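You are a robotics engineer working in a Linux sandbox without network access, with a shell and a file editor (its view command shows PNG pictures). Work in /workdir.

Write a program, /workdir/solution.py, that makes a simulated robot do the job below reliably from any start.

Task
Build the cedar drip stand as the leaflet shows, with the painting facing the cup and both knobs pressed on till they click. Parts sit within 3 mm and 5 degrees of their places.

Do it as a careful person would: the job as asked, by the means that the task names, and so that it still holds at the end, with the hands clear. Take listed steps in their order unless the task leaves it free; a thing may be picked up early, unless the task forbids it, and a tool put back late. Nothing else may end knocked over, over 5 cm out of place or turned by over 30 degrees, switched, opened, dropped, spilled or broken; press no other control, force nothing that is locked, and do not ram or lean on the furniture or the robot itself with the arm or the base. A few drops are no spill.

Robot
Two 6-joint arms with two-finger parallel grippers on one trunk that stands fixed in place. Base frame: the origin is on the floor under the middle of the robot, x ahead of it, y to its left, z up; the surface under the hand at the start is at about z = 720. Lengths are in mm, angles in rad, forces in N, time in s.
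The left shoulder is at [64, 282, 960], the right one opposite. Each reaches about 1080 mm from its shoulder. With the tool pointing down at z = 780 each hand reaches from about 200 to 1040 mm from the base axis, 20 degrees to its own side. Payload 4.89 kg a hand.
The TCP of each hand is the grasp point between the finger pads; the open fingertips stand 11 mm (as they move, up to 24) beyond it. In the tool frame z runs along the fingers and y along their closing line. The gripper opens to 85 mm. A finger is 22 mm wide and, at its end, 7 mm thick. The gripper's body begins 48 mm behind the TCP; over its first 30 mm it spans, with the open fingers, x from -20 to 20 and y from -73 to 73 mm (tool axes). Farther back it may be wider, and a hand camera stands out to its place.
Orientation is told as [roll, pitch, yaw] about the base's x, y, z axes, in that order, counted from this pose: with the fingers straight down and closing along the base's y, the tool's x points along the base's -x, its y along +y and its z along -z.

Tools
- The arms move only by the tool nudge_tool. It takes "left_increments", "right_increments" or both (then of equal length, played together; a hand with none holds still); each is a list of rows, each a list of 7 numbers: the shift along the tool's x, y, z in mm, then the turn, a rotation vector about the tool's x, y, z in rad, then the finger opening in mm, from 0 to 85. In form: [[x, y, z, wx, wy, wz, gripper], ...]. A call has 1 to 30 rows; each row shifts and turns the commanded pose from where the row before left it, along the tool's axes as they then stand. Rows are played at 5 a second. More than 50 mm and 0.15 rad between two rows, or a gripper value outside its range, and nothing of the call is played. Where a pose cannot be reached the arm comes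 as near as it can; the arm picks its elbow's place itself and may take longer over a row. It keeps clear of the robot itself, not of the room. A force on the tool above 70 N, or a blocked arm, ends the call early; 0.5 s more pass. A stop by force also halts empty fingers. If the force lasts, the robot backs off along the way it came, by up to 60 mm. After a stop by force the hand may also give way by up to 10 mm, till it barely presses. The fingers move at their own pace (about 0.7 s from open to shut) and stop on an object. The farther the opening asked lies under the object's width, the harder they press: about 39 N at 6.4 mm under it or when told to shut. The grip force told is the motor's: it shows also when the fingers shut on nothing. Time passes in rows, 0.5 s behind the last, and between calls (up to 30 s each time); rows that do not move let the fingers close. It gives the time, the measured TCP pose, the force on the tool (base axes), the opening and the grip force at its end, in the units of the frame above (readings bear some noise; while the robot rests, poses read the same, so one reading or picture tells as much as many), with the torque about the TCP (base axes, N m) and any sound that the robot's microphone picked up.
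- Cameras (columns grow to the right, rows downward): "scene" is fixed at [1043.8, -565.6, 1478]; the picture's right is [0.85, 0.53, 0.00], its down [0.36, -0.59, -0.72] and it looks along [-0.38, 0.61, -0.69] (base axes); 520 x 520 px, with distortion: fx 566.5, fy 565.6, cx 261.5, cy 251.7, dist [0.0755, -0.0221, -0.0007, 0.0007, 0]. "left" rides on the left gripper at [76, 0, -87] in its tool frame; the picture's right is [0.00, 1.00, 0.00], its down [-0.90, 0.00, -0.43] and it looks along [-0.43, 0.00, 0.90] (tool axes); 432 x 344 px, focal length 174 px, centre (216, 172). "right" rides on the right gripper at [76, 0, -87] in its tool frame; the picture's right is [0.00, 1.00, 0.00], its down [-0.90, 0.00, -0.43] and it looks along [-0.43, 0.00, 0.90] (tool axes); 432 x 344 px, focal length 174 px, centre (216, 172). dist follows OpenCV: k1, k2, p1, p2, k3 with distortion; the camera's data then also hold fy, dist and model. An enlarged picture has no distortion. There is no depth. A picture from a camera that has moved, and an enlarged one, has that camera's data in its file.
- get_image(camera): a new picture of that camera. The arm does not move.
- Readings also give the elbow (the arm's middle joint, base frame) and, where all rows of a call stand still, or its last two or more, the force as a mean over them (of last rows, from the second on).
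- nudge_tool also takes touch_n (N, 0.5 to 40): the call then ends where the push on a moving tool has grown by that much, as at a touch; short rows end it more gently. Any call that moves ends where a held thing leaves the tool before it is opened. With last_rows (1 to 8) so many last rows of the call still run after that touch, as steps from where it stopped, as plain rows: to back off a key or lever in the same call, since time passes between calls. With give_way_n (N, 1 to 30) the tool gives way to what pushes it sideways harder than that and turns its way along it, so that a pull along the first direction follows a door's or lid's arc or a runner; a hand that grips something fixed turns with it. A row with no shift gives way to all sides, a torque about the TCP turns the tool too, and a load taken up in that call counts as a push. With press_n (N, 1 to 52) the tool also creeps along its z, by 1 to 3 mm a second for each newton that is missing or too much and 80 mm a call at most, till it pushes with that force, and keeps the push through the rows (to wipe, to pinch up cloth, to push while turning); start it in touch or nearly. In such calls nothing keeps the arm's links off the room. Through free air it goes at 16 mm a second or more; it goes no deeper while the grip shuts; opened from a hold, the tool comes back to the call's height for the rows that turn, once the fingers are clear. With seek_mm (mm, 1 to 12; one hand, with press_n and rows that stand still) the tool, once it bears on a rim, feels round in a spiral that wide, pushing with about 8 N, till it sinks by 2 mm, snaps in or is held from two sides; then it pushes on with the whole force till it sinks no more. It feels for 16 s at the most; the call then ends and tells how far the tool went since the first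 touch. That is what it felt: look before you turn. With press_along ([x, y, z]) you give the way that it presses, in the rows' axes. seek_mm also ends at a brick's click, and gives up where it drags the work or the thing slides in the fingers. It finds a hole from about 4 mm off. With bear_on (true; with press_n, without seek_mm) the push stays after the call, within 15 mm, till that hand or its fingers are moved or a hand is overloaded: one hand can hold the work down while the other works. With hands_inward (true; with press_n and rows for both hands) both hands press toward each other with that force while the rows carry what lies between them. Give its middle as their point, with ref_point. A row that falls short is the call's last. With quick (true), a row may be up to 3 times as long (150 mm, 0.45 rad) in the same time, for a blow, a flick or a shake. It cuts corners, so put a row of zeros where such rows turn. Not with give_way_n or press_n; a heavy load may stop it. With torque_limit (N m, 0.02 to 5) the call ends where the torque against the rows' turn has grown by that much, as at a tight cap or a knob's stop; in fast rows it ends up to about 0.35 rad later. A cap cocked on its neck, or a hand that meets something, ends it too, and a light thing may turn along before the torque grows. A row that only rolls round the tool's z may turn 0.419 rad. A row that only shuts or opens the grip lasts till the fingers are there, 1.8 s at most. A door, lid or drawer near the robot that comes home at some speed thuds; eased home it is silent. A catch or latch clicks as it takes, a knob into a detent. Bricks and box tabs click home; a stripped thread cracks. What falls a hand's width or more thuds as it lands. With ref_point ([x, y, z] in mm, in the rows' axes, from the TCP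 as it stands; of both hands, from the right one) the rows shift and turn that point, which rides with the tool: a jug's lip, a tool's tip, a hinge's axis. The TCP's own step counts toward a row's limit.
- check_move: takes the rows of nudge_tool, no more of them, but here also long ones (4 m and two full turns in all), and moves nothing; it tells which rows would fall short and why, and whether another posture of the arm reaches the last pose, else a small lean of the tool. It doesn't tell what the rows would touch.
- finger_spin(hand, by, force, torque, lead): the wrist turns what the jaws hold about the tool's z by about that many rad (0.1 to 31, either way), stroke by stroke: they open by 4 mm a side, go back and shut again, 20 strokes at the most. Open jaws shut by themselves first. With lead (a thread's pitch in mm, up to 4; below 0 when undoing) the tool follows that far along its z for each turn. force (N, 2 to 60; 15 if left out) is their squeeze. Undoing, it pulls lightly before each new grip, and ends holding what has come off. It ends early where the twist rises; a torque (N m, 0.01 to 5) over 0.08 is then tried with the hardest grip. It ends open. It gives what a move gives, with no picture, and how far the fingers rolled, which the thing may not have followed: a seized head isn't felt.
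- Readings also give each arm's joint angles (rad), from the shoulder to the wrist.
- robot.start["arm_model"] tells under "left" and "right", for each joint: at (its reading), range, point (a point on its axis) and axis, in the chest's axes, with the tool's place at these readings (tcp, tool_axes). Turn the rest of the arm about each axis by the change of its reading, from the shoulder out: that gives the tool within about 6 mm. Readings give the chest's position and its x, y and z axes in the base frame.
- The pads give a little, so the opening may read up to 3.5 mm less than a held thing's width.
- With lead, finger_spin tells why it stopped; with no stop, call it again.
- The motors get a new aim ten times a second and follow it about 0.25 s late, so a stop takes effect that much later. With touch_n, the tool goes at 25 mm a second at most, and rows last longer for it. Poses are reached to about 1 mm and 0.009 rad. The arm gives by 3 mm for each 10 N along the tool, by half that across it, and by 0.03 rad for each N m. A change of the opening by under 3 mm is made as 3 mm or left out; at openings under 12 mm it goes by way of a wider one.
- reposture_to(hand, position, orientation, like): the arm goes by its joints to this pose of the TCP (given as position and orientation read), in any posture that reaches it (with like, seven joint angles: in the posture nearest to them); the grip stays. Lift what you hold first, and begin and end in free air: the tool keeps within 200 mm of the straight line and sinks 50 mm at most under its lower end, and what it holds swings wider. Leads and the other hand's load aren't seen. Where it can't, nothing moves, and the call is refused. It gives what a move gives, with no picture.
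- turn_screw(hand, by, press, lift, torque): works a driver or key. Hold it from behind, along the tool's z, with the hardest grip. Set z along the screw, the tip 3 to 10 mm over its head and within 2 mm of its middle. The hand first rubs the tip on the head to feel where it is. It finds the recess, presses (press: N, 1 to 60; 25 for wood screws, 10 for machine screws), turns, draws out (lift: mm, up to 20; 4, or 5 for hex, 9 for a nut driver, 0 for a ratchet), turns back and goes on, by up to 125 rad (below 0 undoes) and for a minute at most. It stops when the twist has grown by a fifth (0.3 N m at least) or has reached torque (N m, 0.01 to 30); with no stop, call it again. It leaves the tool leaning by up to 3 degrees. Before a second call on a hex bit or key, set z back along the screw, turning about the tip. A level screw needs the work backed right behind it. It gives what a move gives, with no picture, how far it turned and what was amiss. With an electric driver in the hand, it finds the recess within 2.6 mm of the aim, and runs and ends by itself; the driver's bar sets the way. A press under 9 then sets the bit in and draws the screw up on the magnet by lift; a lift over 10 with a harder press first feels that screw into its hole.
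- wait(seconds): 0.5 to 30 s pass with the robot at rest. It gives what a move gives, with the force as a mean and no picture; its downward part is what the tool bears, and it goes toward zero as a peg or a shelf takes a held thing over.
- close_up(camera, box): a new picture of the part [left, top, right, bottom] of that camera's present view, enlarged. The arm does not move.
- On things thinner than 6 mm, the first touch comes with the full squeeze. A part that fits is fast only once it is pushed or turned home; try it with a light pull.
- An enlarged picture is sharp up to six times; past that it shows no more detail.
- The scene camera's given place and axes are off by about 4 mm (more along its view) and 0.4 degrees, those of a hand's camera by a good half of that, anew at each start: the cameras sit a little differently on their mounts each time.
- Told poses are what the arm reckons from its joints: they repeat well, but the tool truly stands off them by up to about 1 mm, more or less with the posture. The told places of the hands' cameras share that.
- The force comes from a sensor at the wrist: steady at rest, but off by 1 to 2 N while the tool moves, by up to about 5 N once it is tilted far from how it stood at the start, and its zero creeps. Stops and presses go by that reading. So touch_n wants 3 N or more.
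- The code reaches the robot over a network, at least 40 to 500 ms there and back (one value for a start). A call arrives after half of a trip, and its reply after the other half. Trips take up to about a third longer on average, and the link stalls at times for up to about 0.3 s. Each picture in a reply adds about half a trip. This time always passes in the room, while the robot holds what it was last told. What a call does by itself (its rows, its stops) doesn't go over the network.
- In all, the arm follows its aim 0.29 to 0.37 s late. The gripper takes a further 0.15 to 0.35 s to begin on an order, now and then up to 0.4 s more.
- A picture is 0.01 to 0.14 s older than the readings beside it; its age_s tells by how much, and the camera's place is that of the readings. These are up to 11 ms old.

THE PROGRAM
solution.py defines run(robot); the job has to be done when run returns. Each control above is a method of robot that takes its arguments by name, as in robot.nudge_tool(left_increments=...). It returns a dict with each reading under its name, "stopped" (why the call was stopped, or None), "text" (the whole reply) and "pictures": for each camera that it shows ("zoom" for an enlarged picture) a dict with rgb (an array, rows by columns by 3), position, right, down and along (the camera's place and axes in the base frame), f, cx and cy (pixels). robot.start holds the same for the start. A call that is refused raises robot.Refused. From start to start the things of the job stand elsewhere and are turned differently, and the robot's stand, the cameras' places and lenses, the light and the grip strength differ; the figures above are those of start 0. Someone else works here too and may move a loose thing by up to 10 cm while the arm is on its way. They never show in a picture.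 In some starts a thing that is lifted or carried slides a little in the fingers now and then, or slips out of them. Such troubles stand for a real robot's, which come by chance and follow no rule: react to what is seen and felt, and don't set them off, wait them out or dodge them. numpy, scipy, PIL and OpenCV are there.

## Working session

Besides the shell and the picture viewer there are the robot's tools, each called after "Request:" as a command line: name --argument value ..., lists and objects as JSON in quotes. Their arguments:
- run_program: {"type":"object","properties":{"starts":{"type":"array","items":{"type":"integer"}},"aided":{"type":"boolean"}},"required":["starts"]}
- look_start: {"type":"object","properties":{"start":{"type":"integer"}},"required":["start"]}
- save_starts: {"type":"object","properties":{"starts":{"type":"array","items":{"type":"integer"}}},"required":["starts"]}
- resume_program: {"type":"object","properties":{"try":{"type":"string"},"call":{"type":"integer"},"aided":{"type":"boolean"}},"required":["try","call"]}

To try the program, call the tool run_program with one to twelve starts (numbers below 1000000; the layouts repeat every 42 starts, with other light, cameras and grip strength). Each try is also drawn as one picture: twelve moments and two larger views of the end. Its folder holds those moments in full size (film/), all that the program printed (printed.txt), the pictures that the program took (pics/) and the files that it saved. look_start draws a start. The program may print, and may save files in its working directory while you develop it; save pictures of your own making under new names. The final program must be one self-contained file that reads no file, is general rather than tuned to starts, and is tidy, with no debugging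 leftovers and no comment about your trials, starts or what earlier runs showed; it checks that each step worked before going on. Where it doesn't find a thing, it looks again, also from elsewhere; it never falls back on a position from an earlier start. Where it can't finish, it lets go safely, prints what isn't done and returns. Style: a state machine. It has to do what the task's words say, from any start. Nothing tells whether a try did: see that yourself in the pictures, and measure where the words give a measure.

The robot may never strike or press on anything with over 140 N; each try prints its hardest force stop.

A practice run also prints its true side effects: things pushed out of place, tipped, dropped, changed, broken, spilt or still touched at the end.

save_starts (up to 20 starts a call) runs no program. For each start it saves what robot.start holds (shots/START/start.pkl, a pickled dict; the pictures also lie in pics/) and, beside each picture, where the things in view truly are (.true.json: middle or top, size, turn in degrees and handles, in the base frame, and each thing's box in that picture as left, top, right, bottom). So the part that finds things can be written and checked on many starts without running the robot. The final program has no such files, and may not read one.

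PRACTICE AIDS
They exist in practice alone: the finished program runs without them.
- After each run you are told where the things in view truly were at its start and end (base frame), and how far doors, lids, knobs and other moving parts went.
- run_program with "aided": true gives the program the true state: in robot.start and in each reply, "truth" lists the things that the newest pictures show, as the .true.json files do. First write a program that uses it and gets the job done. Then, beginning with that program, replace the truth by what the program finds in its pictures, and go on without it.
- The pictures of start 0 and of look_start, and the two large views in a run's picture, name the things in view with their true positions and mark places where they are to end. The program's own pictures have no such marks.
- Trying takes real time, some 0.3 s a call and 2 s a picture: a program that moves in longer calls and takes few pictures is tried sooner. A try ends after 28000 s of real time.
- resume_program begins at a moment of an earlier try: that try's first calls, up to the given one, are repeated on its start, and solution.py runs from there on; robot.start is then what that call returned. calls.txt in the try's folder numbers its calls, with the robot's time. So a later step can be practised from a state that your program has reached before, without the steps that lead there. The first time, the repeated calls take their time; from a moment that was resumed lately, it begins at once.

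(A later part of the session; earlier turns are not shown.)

```bash
cd /workdir && cat src/80_builder.py
```

```text
# ---------------------------------------------------------------- the job

MOST_SETBACKS, MOST_GRASPS = 8, 8
PROBES = [np.zeros(3)] * 2 + [about(EZ, 144 * k) @ EX * 2.2 for k in range(5)]
LEAN = 22.0


class Builder:
    """The state machine. Each state is a method that returns the next state, or None at the end.

    part    the part at hand
    plan    how it is being moved; `seat` is the plan's goal in the stand's frame
    hold    its pose in the tool's frame, while it is held; `source` is where it was taken from
    given   the plan and the hold of the arm that holds the part out, while the other one takes it
    trick   the scoop or the slide by which the panel is got at where it lies flat
    escape  a pose to which the working hand can retreat in a straight line, while it is among things
    """

    def __init__(self, robot):
        readings = dict(robot.start)
        self.troubles = Setback, robot.Refused
        self.bench = Bench([Arm(robot, name, readings) for name in HANDS])
        self.lookout = Lookout(self.bench)
        self.part = self.plan = self.seat = self.hold = self.source = self.given = self.escape = self.trick = None
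        self.setbacks = self.misses = self.probes = self.inspections = 0

    def run(self):
        state = self.start
        while state:
            try:
                state = state()
            except self.troubles as trouble:
                print(f"setback with the {self.part.name if self.part else 'bench'}: {trouble}")
                self.setbacks += 1
                state = self.recover if self.setbacks <= MOST_SETBACKS else self.give_up

    # ---- helpers

    @property
    def arm(self):
        return self.plan.arm

    @property
    def due(self):
        return next((part for part in self.bench.parts if not part.done), None)

    @property
    def goal(self):
        return self.bench.base.T @ self.seat if self.plan.mating else self.plan.goal

    @property
    def standoff(self):
        """The height from which the held part comes down to its goal."""
        if self.plan.mating:
            return self.part.kind.entry + STANDOFF
        return 0.0 if self.plan.aloft else self.bench.lift(self.part, self.goal)

    @property
    def short(self):
        """How far the held part is above its goal."""
        return (self.arm.T @ self.hold)[2, 3] - self.goal[2, 3]

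    @property
    def clicked(self):
        """Whether a click was heard since the part was taken."""
        return any(arm.heard_click for arm in self.bench.arms)

    def adopt(self, plan):
        self.plan = plan
        self.seat = inv(self.bench.base.T) @ plan.goal if plan.mating else None

    def tool_goal(self, height=0.0):
        """The tool's pose that brings the held part this far above its goal."""
        return raised(self.goal @ inv(self.hold), height)

    def present_pick(self):
        grasp = self.plan.grasp
        return [(self.arm, Grasp(inv(self.hold), grasp.width, 0.0, (grasp.opening - grasp.width) / 2), 0.0)]

    def way_on(self):
        """A plan for the part as it is held now, or None."""
        bench, part = self.bench, self.part
        part.T, picks = self.arm.T @ self.hold, self.present_pick()
        return (part is self.due and bench.plan(part, picks, bench.seats(part), True)) or bench.indirect(part, picks)

    def begin(self, plan):
        """Make ready to put a hand on the part."""
        bench = self.bench
        self.adopt(plan)
        self.lookout.fresh, self.misses = False, 0
        for arm in bench.arms:
            arm.heard_click = False
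        if not bench.giver:
            bench.park(bench.other(plan.arm))
            self.source = self.part.T

    def check_hold(self):
        if not self.arm.grips:
            raise Setback("it has slipped out of the fingers")

    def glide(self, T, touch=5.0, step=2.5):
        """Go straight to T slowly; tells whether something was touched on the way."""
        return bool(self.arm.play([T], step=step, touch_n=touch)["stopped"])

    def way_ahead(self):
        """The room that the working arm needs to set its part down and back off."""
        arm, P = self.arm, self.tool_goal()
        poses = [raised(P, h) for h in np.linspace(0, self.standoff, 3)] + [backed(P, APPROACH)]
        joints = [arm.kinematics.joints(T, 0.0) for T in poses]
        return sum((arm.solids_at(q, self.plan.grasp.opening) for q in joints if q is not None), Solids()).grown(15.0)

    def fit_in_fingers(self, views, spread):
        """Fit the held part, which may have slid between the pads and turned about the line through them."""
        kind, grip = self.part.kind, inv(self.hold)
        axes, spin = grip[:3, :3], kind.freedom[:, None]
        subject = self.bench.subject(self.part)
        starts = [self.arm.T @ pose(about(EY, angle * spread)) @ self.hold for angle in (0, -12, 12)]
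        near = subject.fit(views, 3.0, spin * axes * 2.0, grip[:3, 3])
        far = subject.fit(views, axes * (9, 4, 9) * spread, spin * axes * (3, 9, 5) * spread, grip[:3, 3], starts)
        found = near.unless(far)
        if kind is KINDS["panel"] and len(views) > 1:
            found = found.unless(subject.fit(views, 3.0, 2.0, kind.middle, [found.T @ twin for twin in kind.twins[2::2]]))
        return found

    def glance_at_hold(self, spread=0.6):
        """See by the hand's own camera how the part lies in the fingers."""
        part, arm = self.part, self.arm
        part.T = arm.T @ self.hold
        view = self.lookout.picture(arm, Sight(apply(part.T, part.kind.corners), 20.0, [self.bench.subject(part)]))
        found = self.fit_in_fingers([view], spread)
        if found.good:
            self.hold = inv(arm.T) @ found.T

    def measure_hold(self, rough):
        """See the held part and the stand in the same pictures, and so where the one is to the other."""
        bench, part, arm, kind = self.bench, self.part, self.arm, self.part.kind
        part.T = arm.T @ self.hold
        points = np.vstack([apply(part.T, kind.corners if rough else kind.joint),
                            apply(raised(self.goal, kind.entry - 12), kind.joint)])
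        sight = Sight(points, 18.0 if rough else 12.0, [bench.subject(part), bench.stand()])
        views = self.lookout.two_views(sight, [bench.other(arm)], 35.0, self.way_ahead())
        views = self.lookout.anchor(views, sight.centre, 6.0 if rough else 2.0)
        self.check_hold()
        if not views:
            raise Setback("the stand is not where it was")
        if self.lookout.strike_off(views, 1.5):
            raise Setback(f"the {self.due.name} has left its place")
        found = None
        if not rough:
            found = bench.subject(part).fit(views, 2.0, kind.freedom, kind.joint.mean(0))
        if not found or not found.good:
            found = self.fit_in_fingers(views, 1.0)
        if not found.good:
            raise Setback("it is not made out in the fingers")
        self.hold, part.T = inv(arm.T) @ found.T, found.T

    def misfit(self, part, views, proud=0.0):
        """How far a part is off its seat in these views, in tolerances, and its fit."""
        kind, part.T = part.kind, self.bench.base.T @ part.seat
        found = self.bench.subject(part).fit(views, (4, 4, 4 + proud / 2), (3, 3, 0.01 if kind.round else 3), kind.middle)
        sunk = raised(found.T, -np.clip(found.T[2, 3] - part.T[2, 3], 0, proud))
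        distance, degrees = gap(*(T @ pose(p=kind.middle) for T in (sunk, part.T)))
        return max(distance / 2.5, degrees / (8.0 if proud else 4.0)), found

    def sits(self, part, proud=0.0):
        """Whether the part is seen in its seat, or up to `proud` above; in doubt it is looked at from elsewhere."""
        bench = self.bench
        for attempt in range(3):
            part.T = bench.base.T @ part.seat
            sight = Sight(apply(part.T, part.kind.corners), 16.0, [bench.subject(part), bench.stand(part)])
            views = self.lookout.two_views(sight, [bench.other(self.arm), self.arm], 40.0, anew=attempt > 0)
            views = self.lookout.anchor(views, sight.centre, 5.0, part)
            offset, found = self.misfit(part, views, proud)
            print(f"DEV sits {part.name} {offset:.2f} {found.share:.2f}", (inv(part.T) @ found.T)[:3, 3].round(1))
            if found.good:
                part.T = found.T
                if offset < 1:
                    self.lookout.strike_off(views, 1.5)
                    return True
            self.lookout.vary()
        return False

    # ---- states

    def start(self):
        """Look over the table and choose where the stand is to be built."""
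        bench, lookout = self.bench, self.lookout
        for arm in bench.arms:
            arm.play([raised(arm.aim, max(1070 - arm.aim[2, 3], 0))], FULL_OPEN)
        lookout.survey(bench.arms)
        if not lookout.find_fixtures():
            raise Setback("the trays are not found")
        lookout.place_parts(bench.parts)
        bench.choose_site()
        return self.next_step

    def next_step(self):
        self.part = self.bench.on_the_site() or self.due
        return self.locate if self.part else self.inspect

    def locate(self):
        """Find the part: where it was last seen, else wherever new wide pictures suggest."""
        part, lookout = self.part, self.lookout
        if part.T is not None and lookout.examine(part, part.T):
            return self.choose_way
        if not lookout.fresh:
            lookout.survey(self.bench.arms)
        if any(lookout.examine(part, guess) for guess in lookout.guesses(part, thorough=True)):
            return self.choose_way
        raise Setback("it is not found")

    def choose_way(self):
        """Straight to its seat, else by a stop on the way; a part that is not due is only put aside."""
        bench, part, seen, self.trick = self.bench, self.part, self.part.T, None
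        if part.grasped > part.excused and bench.nearly_seated(part):
            part.excused = part.grasped
            return self.press if part.kind is KINDS["knob"] else self.check
        if part.grasped >= MOST_GRASPS:
            return self.give_up
        plan = (part is self.due and bench.direct_or_twin(part)) or bench.indirect(part)
        if plan:
            self.adopt(plan)
            return self.grasp if part.T is seen else self.locate
        if part.kind is KINDS["panel"]:
            self.trick = best_scoop(bench, part)
            if self.trick:
                return self.scoop
            self.trick = best_slide(bench, part)
            if self.trick:
                return self.slide
        hindrance = bench.hindrance(part) if part is self.due else None
        if not hindrance:
            raise Setback("no grasp is found for it")
        self.part = hindrance
        return self.locate

    def grasp(self):
        bench, part, arm, grasp = self.bench, self.part, self.arm, self.plan.grasp
        G = part.T @ grasp.T
        self.begin(self.plan)
        bench.go(arm, backed(G, APPROACH), grasp.opening)
        subject = bench.subject(part)
        view = self.lookout.picture(arm, Sight(apply(part.T, part.kind.corners), 12.0, [subject]))
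        found = subject.fit([view], 2.0, 1.0, part.kind.middle)
        self.escape = arm.aim
        if found.count > 40 and (not found.good or gap(found.T @ grasp.T, G)[0] > 4):
            raise Setback("it is no longer where it was")
        part.grasped += 1
        if part is bench.base:
            if not self.glide(raised(G, -8), 3.0) or abs(arm.T[2, 3] - G[2, 3] + 4) > 3:
                raise Setback("the fingers do not meet its top face")
            arm.play([raised(arm.aim, arm.T[2, 3] + 3.5 - arm.aim[2, 3])])
        elif self.glide(G, step=4.0) and gap(arm.T, G)[0] > 3:
            raise Setback("the fingers meet something on their way to it")
        arm.set_fingers(grasp.width - 9)
        if abs(arm.opening - grasp.width + 1) > 4:
            raise Setback("the fingers do not shut on it as they should")
        self.hold = inv(grasp.T)
        return self.lift

    def slide(self):
        """Slide the flat panel under the fingertips till it juts over an edge."""
        bench, part, (arm, poses, end) = self.bench, self.part, self.trick
        self.begin(Plan(arm, Grasp(SAME, 0.0, 0.0, 10.0), end, 0.0, False))
        bench.go(arm, raised(poses[0], APPROACH), self.plan.grasp.opening)
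        part.grasped, self.escape = part.grasped + 1, arm.aim
        if not self.glide(raised(poses[0], -6), 3.0) or gap(arm.T, poses[0])[0] > 4:
            raise Setback("the fingers do not meet its face")
        for a, b in zip(poses, poses[1:]):
            arm.play([shifted(arm.aim, (b - a)[:3, 3])], step=4.0, press_n=5.0)
        arm.play([raised(arm.aim, APPROACH)], step=12.0)
        part.T, self.escape = end, None
        return self.locate

    def scoop(self):
        """Get a pad under the flat panel's edge and shut the fingers on it."""
        bench, part, (arm, scoop) = self.bench, self.part, self.trick
        start, end = scoop.entry
        self.begin(Plan(arm, scoop.grasp, part.T, 0.0, False, final=False))
        bench.go(arm, raised(start, APPROACH), scoop.opening)
        part.grasped, self.escape = part.grasped + 1, arm.aim
        above = self.glide(start, 3.0) * (arm.T[2, 3] - start[2, 3] + 0.4)
        if above > 3:
            raise Setback("the fingertip does not get under it")
        arm.play([raised(start, above), raised(end, above)], step=2.0, touch_n=8.0)
        arm.set_fingers(0.0)
        self.hold = inv(scoop.grasp.T)
        self.source = raised(arm.aim @ self.hold, scoop.swing)
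        arm.play([raised(arm.aim, scoop.swing)], step=3.0, touch_n=15.0)
        return self.lift

    def lift(self):
        """Take the part up from where it lies, or let the hand that held it out go."""
        bench, giver = self.bench, self.bench.giver
        if giver:
            self.escape, self.given = None, None
            giver.set_fingers(giver.opening + 16)
            giver.play([backed(giver.aim, APPROACH)], step=12.0)
            bench.giver = None
            bench.park(giver)
        else:
            self.escape = raised(self.arm.aim, bench.lift(self.part, self.source))
            self.arm.play([self.escape], step=12.0)
        self.check_hold()
        self.glance_at_hold(1.5 if self.trick else 0.6)
        if self.trick:
            self.part.T = self.arm.T @ self.hold
            self.adopt(bench.indirect(self.part, self.present_pick()) or self.way_on() or self.way_back())
        return self.carry

    def carry(self):
        bench, part, arm = self.bench, self.part, self.arm
        part.T, self.escape, self.probes = None, None, 0
        bench.go(arm, self.tool_goal(self.standoff), None, moved_balls(self.hold, part.kind.balls),
                 (5.0,) if part is bench.base else (30.0, 14.0))
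        self.check_hold()
        self.escape = arm.aim
        return self.align if self.plan.mating else self.hold_out if self.plan.aloft else self.set_down

    def hold_out(self):
        """Let the other hand look at the part in this one's fingers, and choose how to take it over."""
        bench, part = self.bench, self.part
        bench.giver, self.given, self.escape = self.arm, (self.plan, self.hold), None
        self.glance_at_hold()
        if not self.lookout.examine(part, self.arm.T @ self.hold):
            raise Setback("it is not made out in the fingers")
        self.check_hold()
        self.given = self.plan, inv(self.arm.T) @ part.T
        plan = bench.direct(part, part.T) or bench.indirect(part)
        if not plan or part.grasped >= MOST_GRASPS:
            raise Setback("the other hand cannot take it over")
        self.adopt(plan)
        self.hold = self.trick = None
        return self.grasp

    def set_down(self):
        self.glance_at_hold()
        if self.part.kind is KINDS["panel"]:
            slide = self.hold @ self.plan.grasp.T
            self.hold = pose(turn(turn_of(slide[:3, :3]) * EY), slide[:3, 3] * (1, 0, 1)) @ inv(self.plan.grasp.T)
        for probe in PROBES[1:]:
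            self.glide(shifted(self.tool_goal(self.standoff), probe / 2), step=6.0)
            self.glide(shifted(self.tool_goal(-6), probe / 2), 4.0)
            self.check_hold()
            if self.short < 6:
                return self.release
        raise Setback("something is in the way where it is to be set down")

    def align(self):
        """Bring the held part true over its seat, by sight."""
        bench, part = self.bench, self.part
        self.measure_hold(rough=True)
        if max(gap(inv(self.hold), self.plan.grasp.T)) > 5:
            goals = [self.goal @ at(0, 0, 0, spin) for spin in sorted(part.kind.spins, key=lambda a: abs(wrap(a)))]
            plan = bench.plan(part, self.present_pick(), goals, True, 0.0)
            if plan:
                plan.final = self.plan.final
            self.adopt(plan or self.way_on() or self.way_back())
            return self.carry
        self.arm.play([self.tool_goal(self.standoff)], step=20.0)
        self.escape = self.arm.aim
        if self.glide(self.tool_goal(part.kind.entry + 8), step=4.0):
            self.check_hold()
            raise Setback("it meets something above its seat")
        self.measure_hold(rough=False)
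        return self.insert

    def lean_in(self, aside):
        """Lead the panel into the grooves: leaning, its lower edge finds them; then it is set upright."""
        bench, arm = self.bench, self.arm

        def leaning(side, share, across, height):
            edge = pose(about(EX, -side * share * LEAN), vec(0, side * across, POST_LENGTH + height) + aside)
            return self.goal @ edge @ at(0, -3 * side, 0) @ inv(self.hold)

        bench.park(bench.other(arm))
        around = bench.obstacles(arm, [self.part])
        side = min((1, -1), key=lambda s: arm.ease([leaning(s, k, 1.2, 5) for k in (0.5, 1)], arm.opening, around))
        arm.play([leaning(side, share, 1.2, 5) for share in np.linspace(0, 1, 5)])
        arm.reach(leaning(side, 1, 1.2, 2))
        self.glide(leaning(side, 1, 1.2, -5), 3.0, 1.0)
        depth = apply(inv(self.goal) @ arm.T @ self.hold, (0, 3 * side, 0))[2] - POST_LENGTH
        arm.play([leaning(side, 1 - t, 4.5 + 0.9 * t, depth + 0.6 - 2.5 * t) for t in np.linspace(0, 1, 12)],
                 step=4.0, touch_n=5.0)
        self.glide(leaning(side, 0, 5, -10), step=2.0)
        if self.short < POST_LENGTH - 7:
            self.glide(leaning(side, 0, 3, -30), step=3.0)

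    def insert(self):
        """Lower the part into its seat; where it stands on the rim, lift it, look again and try beside."""
        arm, kind = self.arm, self.part.kind
        inside = kind.entry - 2.0
        home = 4.0 if kind is KINDS["knob"] else min(inside, 1.8)
        if kind is KINDS["panel"]:
            self.lean_in(PROBES[self.probes] * 0.6)
        else:
            arm.reach(shifted(self.tool_goal(kind.entry + 2), PROBES[self.probes]))
        for touch in (6.0, 10.0, 15.0):
            self.check_hold()
            self.glide(raised(arm.aim, arm.T[2, 3] - arm.aim[2, 3] - self.short - 5), touch)
            print(f"DEV short {self.short:.1f}")
            if not home < self.short < inside:
                break
        self.check_hold()
        if self.short < min(inside, 6.0):
            return self.release
        self.probes += 1
        if self.probes == len(PROBES):
            raise Setback("it does not go into its seat")
        arm.play([raised(arm.aim, kind.entry + 8 - self.short), self.tool_goal(kind.entry + 8)], step=6.0)
        self.measure_hold(rough=False)
        return self.insert

    def release(self):
        arm, part = self.arm, self.part
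        part.T, self.hold, self.escape = arm.T @ self.hold, None, backed(arm.aim, APPROACH)
        arm.set_fingers(self.plan.grasp.opening)
        arm.play([self.escape], step=12.0)
        self.escape = None
        if not self.plan.final:
            return self.next_step
        return self.press if part.kind is KINDS["knob"] else self.check

    def press(self):
        """Push the knob down with the shut fingertips, harder and harder, till it clicks."""
        bench, part = self.bench, self.part
        if not self.sits(part, proud=7.0):
            raise Setback("it is not on its pin")
        ball, options = apply(part.T, (0, 0, KNOB_HEIGHT - BALL_RADIUS)), []
        obstacles = {arm: bench.obstacles(arm, [part], parked=True) for arm in bench.arms}
        for arm, tilt, azimuth, roll in itertools.product(bench.arms, (0, 10, 20, 30), range(0, 360, 45), (0, 90, 180, 270)):
            R = frame(*slanted(azimuth, tilt)) @ about(EZ, roll)
            T = pose(R, ball - R[:, 2] * (BALL_RADIUS + fingertip(0)))
            cost = tilt / 15 + arm.ease([raised(T, 30), raised(T, -12)], 0.0, obstacles[arm])
            if cost < np.inf:
                options.append((cost + 0.03 * abs(arm.kinematics.joints(T) - arm.joints).max(), arm, T))
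        if not options:
            raise Setback("no hand can press it")
        _, arm, T = min(options, key=lambda option: option[0])
        self.plan.arm = arm
        bench.park(bench.other(arm))
        bench.go(arm, raised(T, 30), 0.0)
        self.escape = arm.aim
        if not self.glide(raised(T, -8), 4.0):
            raise Setback("the fingertips do not meet it")
        for force in (20.0, 35.0, 52.0, 52.0):
            arm.play([arm.aim] * 10, press_n=force, press_along=[*map(float, arm.aim[:3, :3].T @ -EZ)])
            print("DEV pressed", force, (arm.T[:3, 3] - T[:3, 3]).round(1), self.clicked)
            if self.clicked:
                break
        arm.play([self.escape], step=12.0)
        self.escape = None
        return self.check

    def check(self):
        """See whether the part sits where it should."""
        bench, part = self.bench, self.part
        if part is bench.base:
            if not self.lookout.examine(part, part.T):
                raise Setback("it is lost from sight")
            distance, degrees = gap(part.T, bench.site)
            if distance < 8 and degrees < 4 and tilt_of(part.T) < 1.5:
                part.T, part.done = at(*part.T[:2, 3], TABLE + BASE_HEIGHT, yaw_of(part.T)), True
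        elif not self.sits(part):
            raise Setback("it does not sit in its place")
        elif part.kind is KINDS["knob"] and not self.clicked and (inv(bench.base.T @ part.seat) @ part.T)[2, 3] > 1.1:
            raise Setback("it has not clicked")
        else:
            part.done = True
        if part.done:
            self.setbacks = 0
        return self.next_step

    def inspect(self):
        """Look the finished stand over once more."""
        bench = self.bench
        loose = [part for part in bench.parts if part.kind.colour != "cedar"]
        sight = Sight(apply(bench.base.T, corners((-70, 70), (-90, 30), (0, 200))), 10.0, list(map(bench.subject, loose)))
        views = self.lookout.anchor(self.lookout.two_views(sight, bench.arms, 30.0), sight.centre, 6.0)
        if not views:
            raise Setback("the stand is not where it was")
        self.lookout.strike_off(views, 1.5)
        for part in loose:
            offset, found = self.misfit(part, views)
            print(f"DEV inspect {part.name} {offset:.2f} {found.share:.2f}")
            part.done = (found.good and offset < 1) or self.sits(part)
        self.inspections += 1
        if self.due:
            return self.next_step if self.inspections < 3 else self.give_up
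        return self.finish

    def finish(self):
        for arm in self.bench.arms:
            self.bench.park(arm)
        print("the drip stand is built")
        return None

    def retreat(self):
        """Take the working hand out from among the things, with its part if it still has it."""
        if self.escape is not None:
            if self.hold is None and self.arm.opening < self.plan.grasp.opening - 3:
                self.arm.set_fingers(max(self.arm.opening + 12, self.plan.grasp.opening))
            self.arm.play([self.escape], step=8.0)
            self.escape = None
        if self.given:
            (self.plan, self.hold), self.given = self.given, None
            self.bench.park(self.bench.other(self.arm))
        self.bench.giver = None
        if self.hold is not None:
            self.hold, self.part.T = (self.hold, self.arm.T @ self.hold) if self.arm.grips else (None, None)

    def way_back(self):
        return Plan(self.arm, self.plan.grasp, self.source, 0.0, False, final=False)

    def recover(self):
        """Get clear and take stock. A part that is still held is tried once more, then set down."""
        bench, lookout = self.bench, self.lookout
        self.retreat()
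        lookout.vary()
        if bench.site is None:
            return self.start
        lookout.survey(bench.arms if self.hold is None else [bench.other(self.arm)])
        if bench.base.done:
            lookout.find_stand()
            lookout.strike_off(lookout.overview, 3.0)
        if self.hold is None:
            lookout.place_parts([part for part in bench.parts if not part.done and part is not self.part])
            return self.next_step
        lookout.fresh = False
        self.misses += 1
        if self.plan.final and self.due is not self.part:
            lookout.place_parts([self.due])
            self.misses += 2
        if self.misses > 2:
            self.adopt(bench.indirect(self.part, self.present_pick()) or self.way_back())
        elif self.plan.aloft:
            self.adopt(self.way_on() or self.way_back())
        return self.carry

    def give_up(self):
        """Set down what is held, take the hands away and tell what is left to do."""
        with contextlib.suppress(*self.troubles):
            self.retreat()
            if self.hold is not None:
                self.adopt(self.way_back())
                with contextlib.suppress(*self.troubles):
                    self.carry()
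                self.glide(raised(self.arm.aim, TABLE - self.arm.aim[2, 3]), 4.0)
                self.release()
        for arm in self.bench.arms:
            with contextlib.suppress(*self.troubles):
                self.bench.park(arm)
        print("not done:", ", ".join(part.name for part in self.bench.parts if not part.done) or "the last look")
        return None


def run(robot):
    Builder(robot).run()
```

Request:
run_program --starts '[44,46,50,54,58,60]' --aided true

```text
start 44: the program ran to its end; ended at 2050 s after 676 calls; force stops 0; side effects: none; picture: runs/032_start44/film.png
truly, at the start (base frame, mm): cedar stand base middle [842.0, -116.0, 732.0], turned 161.0 degrees; grooved post middle [787.0, -445.0, 756.0], turned 89.0 degrees; grooved post middle [788.0, -382.0, 756.0], turned 89.0 degrees; painted panel middle [718.0, -292.0, 788.0], turned 179.0 degrees; little blue cup middle [707.0, 300.0, 749.0], turned 175.0 degrees; cedar top board middle [853.0, 126.0, 747.0], turned 89.0 degrees; new coffee sock middle [692.0, 89.0, 786.0], turned 179.0 degrees; dark knob middle [833.0, -293.0, 744.0], turned 89.0 degrees; dark knob middle [1008.0, -265.0, 732.0], turned 37.0 degrees; sock board middle [783.0, 127.0, 769.0], turned 89.0 degrees; drip stand leaflet middle [529.0, -115.0, 853.0], turned 89.0 degrees; post board middle [777.0, -363.0, 735.0], turned 89.0 degrees; white collecting cup middle [485.0, -595.0, 745.0], turned 90.0 degrees
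truly, at the end (base frame, mm): cedar stand base middle [740.0, -117.0, 732.0], turned -165.0 degrees; grooved post middle [685.0, -152.0, 825.0], turned 14.0 degrees; grooved post middle [805.0, -121.0, 825.0], turned -165.0 degrees; painted panel middle [745.0, -137.0, 800.0], turned -165.0 degrees; little blue cup middle [734.0, -94.0, 769.0], turned -124.0 degrees; cedar top board middle [740.0, -118.0, 907.0], turned -165.0 degrees; new coffee sock middle [728.0, -71.0, 882.0], turned -166.0 degrees; dark knob middle [685.0, -152.0, 930.0], turned 16.0 degrees; dark knob middle [805.0, -121.0, 930.0], turned -122.0 degrees
truly, parts that move: corn mill crank turns from 0 (shut) to 360 (open) degrees: -0 at the start, -0 to -0 on the way, -0 at the end
setback with the second post: it has slipped out of the fingers
setback with the panel: it has slipped out of the fingers
setback with the cup: it has slipped out of the fingers
setback with the top board: it has slipped out of the fingers
setback with the first knob: the right arm was stopped on its way: stopped in row 8 (right hand): the held thing left the tool; the commanded pose is now the measured one
setback with the first knob: it has slipped out of the fingers
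setback with the first knob: it has slipped out of the fingers
setback with the first knob: the fingers do not shut on it as they should
setback with the first knob: the right arm was stopped on its way: stopped in row 15 (right hand): the held thing left the tool; the commanded pose is now the measured one
setback with the sock: it has slipped out of the fingers
the drip stand is built

start 46: the program ran to its end; ended at 1684 s after 587 calls; force stops 0; side effects: none; picture: runs/032_start46/film.png
truly, at the start (base frame, mm): cedar stand base middle [752.0, -72.0, 732.0], turned 101.0 degrees; grooved post middle [764.0, -397.0, 756.0], turned 91.0 degrees; grooved post middle [763.0, -334.0, 756.0], turned 91.0 degrees; painted panel middle [690.0, -247.0, 788.0], turned -179.0 degrees; little blue cup middle [582.0, 391.0, 749.0], turned -146.0 degrees; cedar top board middle [810.0, 176.0, 747.0], turned 91.0 degrees; new coffee sock middle [651.0, 133.0, 786.0], turned -179.0 degrees; dark knob middle [805.0, -244.0, 744.0], turned 91.0 degrees; dark knob middle [927.0, -14.0, 732.0], turned -92.0 degrees; post board middle [752.0, -316.0, 735.0], turned 91.0 degrees; drip stand leaflet middle [495.0, -77.0, 853.0], turned 91.0 degrees; sock board middle [740.0, 174.0, 769.0], turned 91.0 degrees
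truly, at the end (base frame, mm): cedar stand base middle [700.0, -89.0, 732.0], turned -136.0 degrees; grooved post middle [759.0, -61.0, 824.0], turned -135.0 degrees; grooved post middle [670.0, -147.0, 824.0], turned 44.0 degrees; painted panel middle [715.0, -105.0, 800.0], turned -136.0 degrees; little blue cup middle [617.0, 467.0, 746.0], turned -84.0 degrees; cedar top board middle [700.0, -90.0, 907.0], turned -136.0 degrees; new coffee sock middle [603.0, 8.0, 751.0], turned -82.0 degrees; dark knob middle [759.0, -61.0, 930.0], turned 33.0 degrees; dark knob middle [670.0, -147.0, 930.0], turned 12.0 degrees
truly, parts that move: corn mill crank turns from 0 (shut) to 360 (open) degrees: -0 at the start, -0 to -0 on the way, -0 at the end; mailer right inner wall turns from 90 (shut) to 0 (open) degrees: 0 at the start, 0 to 0 on the way, 0 at the end
setback with the panel: it has slipped out of the fingers
setback with the panel: the stand is not where it was
setback with the cup: it has slipped out of the fingers
setback with the cup: no grasp is found for it
ABANDONED cup
setback with the top board: it has slipped out of the fingers
setback with the first knob: it has slipped out of the fingers
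setback with the sock: it has slipped out of the fingers
setback with the sock: no grasp is found for it
ABANDONED sock
the drip stand is built

start 50: the program ran to its end; ended at 1856 s after 600 calls; force stops 0; side effects: none; picture: runs/032_start50/film.png
truly, at the start (base frame, mm): cedar stand base middle [788.0, -53.0, 732.0], turned 91.0 degrees; grooved post middle [825.0, -360.0, 756.0], turned 91.0 degrees; grooved post middle [823.0, -297.0, 756.0], turned 91.0 degrees; painted panel middle [751.0, -209.0, 788.0], turned -179.0 degrees; little blue cup middle [557.0, 332.0, 749.0], turned 32.0 degrees; cedar top board middle [873.0, 213.0, 747.0], turned 91.0 degrees; new coffee sock middle [713.0, 171.0, 786.0], turned -179.0 degrees; dark knob middle [858.0, -186.0, 740.0], turned -14.0 degrees; dark knob middle [945.0, -92.0, 732.0], turned 70.0 degrees; drip stand leaflet middle [556.0, -38.0, 853.0], turned 91.0 degrees; post board middle [813.0, -278.0, 735.0], turned 91.0 degrees; sock board middle [803.0, 212.0, 769.0], turned 91.0 degrees; white collecting cup middle [485.0, -495.0, 745.0], turned 90.0 degrees
truly, at the end (base frame, mm): cedar stand base middle [764.0, -33.0, 732.0], turned -169.0 degrees; grooved post middle [829.0, -41.0, 824.0], turned -169.0 degrees; grooved post middle [707.0, -65.0, 824.0], turned 10.0 degrees; painted panel middle [768.0, -53.0, 800.0], turned -169.0 degrees; little blue cup middle [760.0, -10.0, 769.0], turned 128.0 degrees; cedar top board middle [764.0, -34.0, 907.0], turned -169.0 degrees; new coffee sock middle [753.0, 14.0, 882.0], turned -169.0 degrees; dark knob middle [707.0, -65.0, 930.0], turned 105.0 degrees; dark knob middle [829.0, -41.0, 930.0], turned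 -72.0 degrees
truly, parts that move: corn mill crank turns from 0 (shut) to 360 (open) degrees: -0 at the start, -0 to -0 on the way, -0 at the end
setback with the first post: the right arm was stopped on its way: stopped in row 13 (right hand): the held thing left the tool; the commanded pose is now the measured one
setback with the first post: it has slipped out of the fingers
setback with the second post: it has slipped out of the fingers
setback with the second post: it has slipped out of the fingers
setback with the panel: it has slipped out of the fingers
setback with the sock: it has slipped out of the fingers
the drip stand is built

start 54: the program ran to its end; ended at 628 s after 227 calls; force stops 0; side effects: none; picture: runs/032_start54/film.png
truly, at the start (base frame, mm): cedar stand base middle [746.0, -69.0, 732.0], turned -165.0 degrees; grooved post middle [751.0, -408.0, 756.0], turned 91.0 degrees; grooved post middle [750.0, -345.0, 756.0], turned 91.0 degrees; painted panel middle [678.0, -257.0, 788.0], turned -179.0 degrees; little blue cup middle [667.0, 271.0, 757.0], turned 132.0 degrees; cedar top board middle [801.0, 165.0, 747.0], turned 91.0 degrees; new coffee sock middle [641.0, 123.0, 786.0], turned -179.0 degrees; dark knob middle [800.0, -248.0, 740.0], turned 160.0 degrees; dark knob middle [644.0, -219.0, 740.0], turned 130.0 degrees; drip stand leaflet middle [484.0, -85.0, 853.0], turned 91.0 degrees; post board middle [739.0, -326.0, 735.0], turned 91.0 degrees; sock board middle [731.0, 164.0, 769.0], turned 91.0 degrees; white collecting cup middle [435.0, -545.0, 745.0], turned 90.0 degrees
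truly, at the end (base frame, mm): cedar stand base middle [730.0, -82.0, 732.0], turned -147.0 degrees; grooved post middle [751.0, -408.0, 756.0], turned 91.0 degrees; grooved post middle [701.0, -154.0, 834.0], turned 33.0 degrees; painted panel middle [678.0, -257.0, 788.0], turned -179.0 degrees; little blue cup middle [667.0, 271.0, 757.0], turned 132.0 degrees; cedar top board middle [801.0, 165.0, 747.0], turned 91.0 degrees; new coffee sock middle [641.0, 123.0, 786.0], turned -179.0 degrees; dark knob middle [798.0, -252.0, 740.0], turned -128.0 degrees; dark knob middle [625.0, 25.0, 734.0], turned -56.0 degrees
truly, parts that move: corn mill crank turns from 0 (shut) to 360 (open) degrees: -0 at the start, -0 to -0 on the way, -0 at the end; mailer right inner wall turns from 90 (shut) to 0 (open) degrees: 0 at the start, 0 to 0 on the way, 0 at the end; mailer right outer wall turns from 90 (shut) to 0 (open) degrees: 0 at the start, 0 to 0 on the way, 0 at the end
setback with the second knob: it has slipped out of the fingers
setback with the first post: the right arm falls short of its aim
setback with the first post: the right arm falls short of its aim
setback with the first post: the right arm falls short of its aim
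setback with the first post: it is not made out in the fingers
setback with the first post: it is not made out in the fingers
setback with the first post: it is not made out in the fingers
setback with the first post: it is not made out in the fingers
setback with the first post: it is not made out in the fingers
not done: first post, second post, panel, cup, top board, first knob, second knob, sock

start 58: the program ran to its end; ended at 529 s after 171 calls; force stops 0; side effects: drip post2 was dropped, not set down; drip post1 was dropped, not set down; picture: runs/032_start58/film.png
truly, at the start (base frame, mm): cedar stand base middle [776.0, -71.0, 732.0], turned -99.0 degrees; grooved post middle [795.0, -392.0, 756.0], turned 90.0 degrees; grooved post middle [795.0, -329.0, 756.0], turned 90.0 degrees; painted panel middle [725.0, -240.0, 788.0], turned 180.0 degrees; little blue cup middle [666.0, 285.0, 757.0], turned -74.0 degrees; cedar top board middle [855.0, 180.0, 747.0], turned 90.0 degrees; new coffee sock middle [695.0, 141.0, 786.0], turned 180.0 degrees; dark knob middle [856.0, -271.0, 740.0], turned -64.0 degrees; dark knob middle [701.0, -271.0, 740.0], turned -66.0 degrees; post board middle [785.0, -310.0, 735.0], turned 90.0 degrees; drip stand leaflet middle [534.0, -65.0, 853.0], turned 90.0 degrees; sock board middle [785.0, 180.0, 769.0], turned 90.0 degrees; white collecting cup middle [485.0, -545.0, 745.0], turned 90.0 degrees
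truly, at the end (base frame, mm): cedar stand base middle [754.0, -65.0, 732.0], turned -154.0 degrees; grooved post middle [624.0, -101.0, 754.0], turned 0.0 degrees; grooved post middle [818.0, -56.0, 824.0], turned -154.0 degrees; painted panel middle [725.0, -240.0, 788.0], turned 180.0 degrees; little blue cup middle [666.0, 285.0, 757.0], turned -74.0 degrees; cedar top board middle [855.0, 180.0, 747.0], turned 90.0 degrees; new coffee sock middle [695.0, 141.0, 786.0], turned 180.0 degrees; dark knob middle [852.0, -274.0, 740.0], turned -136.0 degrees; dark knob middle [697.0, -274.0, 740.0], turned -139.0 degrees
truly, parts that move: corn mill crank turns from 0 (shut) to 360 (open) degrees: -0 at the start, -0 to -0 on the way, -0 at the end
setback with the first post: it has slipped out of the fingers
setback with the second post: it has slipped out of the fingers
setback with the second post: no grasp is found for it
not done: second post, panel, cup, top board, first knob, second knob, sock

start 60: the program ran to its end; ended at 1559 s after 531 calls; force stops 0; side effects: none; picture: runs/032_start60/film.png
truly, at the start (base frame, mm): cedar stand base middle [696.0, -68.0, 732.0], turned -106.0 degrees; grooved post middle [695.0, -392.0, 756.0], turned 90.0 degrees; grooved post middle [695.0, -329.0, 756.0], turned 90.0 degrees; painted panel middle [625.0, -240.0, 788.0], turned 180.0 degrees; little blue cup middle [678.0, 372.0, 749.0], turned -158.0 degrees; cedar top board middle [755.0, 180.0, 747.0], turned 90.0 degrees; new coffee sock middle [595.0, 141.0, 786.0], turned 180.0 degrees; dark knob middle [716.0, -243.0, 740.0], turned -141.0 degrees; dark knob middle [682.0, -497.0, 732.0], turned -82.0 degrees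; sock board middle [685.0, 180.0, 769.0], turned 90.0 degrees; post board middle [685.0, -310.0, 735.0], turned 90.0 degrees; drip stand leaflet middle [434.0, -65.0, 853.0], turned 90.0 degrees; white collecting cup middle [385.0, -545.0, 745.0], turned 90.0 degrees
truly, at the end (base frame, mm): cedar stand base middle [658.0, -67.0, 732.0], turned -151.0 degrees; grooved post middle [613.0, -115.0, 824.0], turned 29.0 degrees; grooved post middle [722.0, -55.0, 825.0], turned -151.0 degrees; painted panel middle [668.0, -85.0, 800.0], turned -151.0 degrees; little blue cup middle [646.0, -45.0, 769.0], turned -162.0 degrees; cedar top board middle [657.0, -68.0, 907.0], turned -151.0 degrees; new coffee sock middle [633.0, -24.0, 882.0], turned -151.0 degrees; dark knob middle [721.0, -55.0, 930.0], turned -23.0 degrees; dark knob middle [613.0, -115.0, 930.0], turned 95.0 degrees
truly, parts that move: corn mill crank turns from 0 (shut) to 360 (open) degrees: -0 at the start, -0 to -0 on the way, -0 at the end; mailer left inner wall turns from 90 (shut) to 0 (open) degrees: 0 at the start, 0 to 0 on the way, 0 at the end; mailer right inner wall turns from 90 (shut) to 0 (open) degrees: 0 at the start, 0 to 0 on the way, 0 at the end; mailer right outer wall turns from 90 (shut) to 0 (open) degrees: 0 at the start, 0 to 0 on the way, 0 at the end
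setback with the second post: it has slipped out of the fingers
setback with the panel: it has slipped out of the fingers
setback with the top board: it has slipped out of the fingers
setback with the first knob: it has slipped out of the fingers
setback with the sock: it has slipped out of the fingers
the drip stand is built
```

```bash
cd /workdir/dev && cat st.sh lg.sh && ./st.sh 032_start54 200 | tail -60
```

```text
#!/bin/bash
grep "^==\|SETBACK\|HARNESS\|TRUE painted\|    at\|plan\|ABAND" /workdir/runs/$1/log.txt | grep -v "^== next_step\|^== locate\|^== recover" | cut -c1-${2:-190}
#!/bin/bash
# lg.sh RUN FROM TO : brief log
sed -n "/$2/,/$3/p" /workdir/runs/$1/log.txt | sed 's/ stopped in row \([0-9]*\).*/ STOP\1/; s/  */ /g' | cut -c1-${W:-130}
== start [] call 0 cpu 1
    at [ 635.  -206.4  739. ] yaw 35.6 z [ 0.58 -0.81  0.08]
== choose_way [second knob] call 28 cpu 60
    plan left cost 3.97 final False mating False grasp [ 0. 16. 18.] z [-0. -1. -0.] x [-0. -0.  1.] goal [468.  360.  731.2] yaw 0.0 z [ 0.   -1.    0.07]
== grasp [second knob] call 28 cpu 62
== lift [second knob] call 35 cpu 63
== carry [second knob] call 37 cpu 63
   HARNESS opens at row 4 of 30
!! SETBACK it has slipped out of the fingers
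    at [745.7 -68.8 739.9] yaw -165.1 z [-0.  0.  1.]
== choose_way [base] call 60 cpu 70
    plan left cost 0.00 final True mating False grasp [  0. -24.  20.] z [-0. -0. -1.] x [-1.  0.  0.] goal [732.6 -81.2 740. ] yaw -145.3 z [0. 0. 1.]
== grasp [base] call 60 cpu 70
== lift [base] call 67 cpu 71
== carry [base] call 69 cpu 71
== set_down [base] call 70 cpu 71
== release [base] call 73 cpu 72
== check [base] call 75 cpu 72
    at [ 834.1 -343.4  756. ] yaw 91.0 z [-1.   -0.02 -0.  ]
== choose_way [first post] call 84 cpu 82
    plan right cost 1.46 final True mating True grasp [ -0. -12. 113.] z [ 0.    0.94 -0.34] x [0.   0.34 0.94] goal [794.7 -62.3 740. ] yaw -145.4 z [0. 0. 1.]
== grasp [first post] call 84 cpu 82
== lift [first post] call 90 cpu 83
== carry [first post] call 92 cpu 84
!! SETBACK the right arm falls short of its aim
== carry [first post] call 101 cpu 84
!! SETBACK the right arm falls short of its aim
== carry [first post] call 109 cpu 84
!! SETBACK the right arm falls short of its aim
== carry [first post] call 117 cpu 88
== align [first post] call 119 cpu 88
== carry [first post] call 124 cpu 91
== align [first post] call 125 cpu 91
== insert [first post] call 135 cpu 95
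== release [first post] call 142 cpu 95
    at [ 692.6 -132.7  739.3] yaw 33.4 z [-0.  0.  1.]
== choose_way [first post] call 149 cpu 97
    plan right cost -0.01 final True mating True grasp [ -0. -10. 116.] z [ 0.    0.72 -0.69] x [-0.   -0.69 -0.72] goal [794.3 -61.4 740. ] yaw -145.2 z [0. 0. 1.]
== grasp [first post] call 149 cpu 97
== lift [first post] call 155 cpu 100
== carry [first post] call 157 cpu 100
== align [first post] call 159 cpu 100
!! SETBACK it is not made out in the fingers
== carry [first post] call 173 cpu 112
== align [first post] call 174 cpu 112
!! SETBACK it is not made out in the fingers
== carry [first post] call 187 cpu 123
== align [first post] call 187 cpu 123
!! SETBACK it is not made out in the fingers
== carry [first post] call 200 cpu 139
== align [first post] call 203 cpu 140
!! SETBACK it is not made out in the fingers
== carry [first post] call 216 cpu 145
== align [first post] call 217 cpu 145
!! SETBACK it is not made out in the fingers
== give_up [first post] call 220 cpu 147
== carry [first post] call 221 cpu 147
== release [first post] call 223 cpu 147
```

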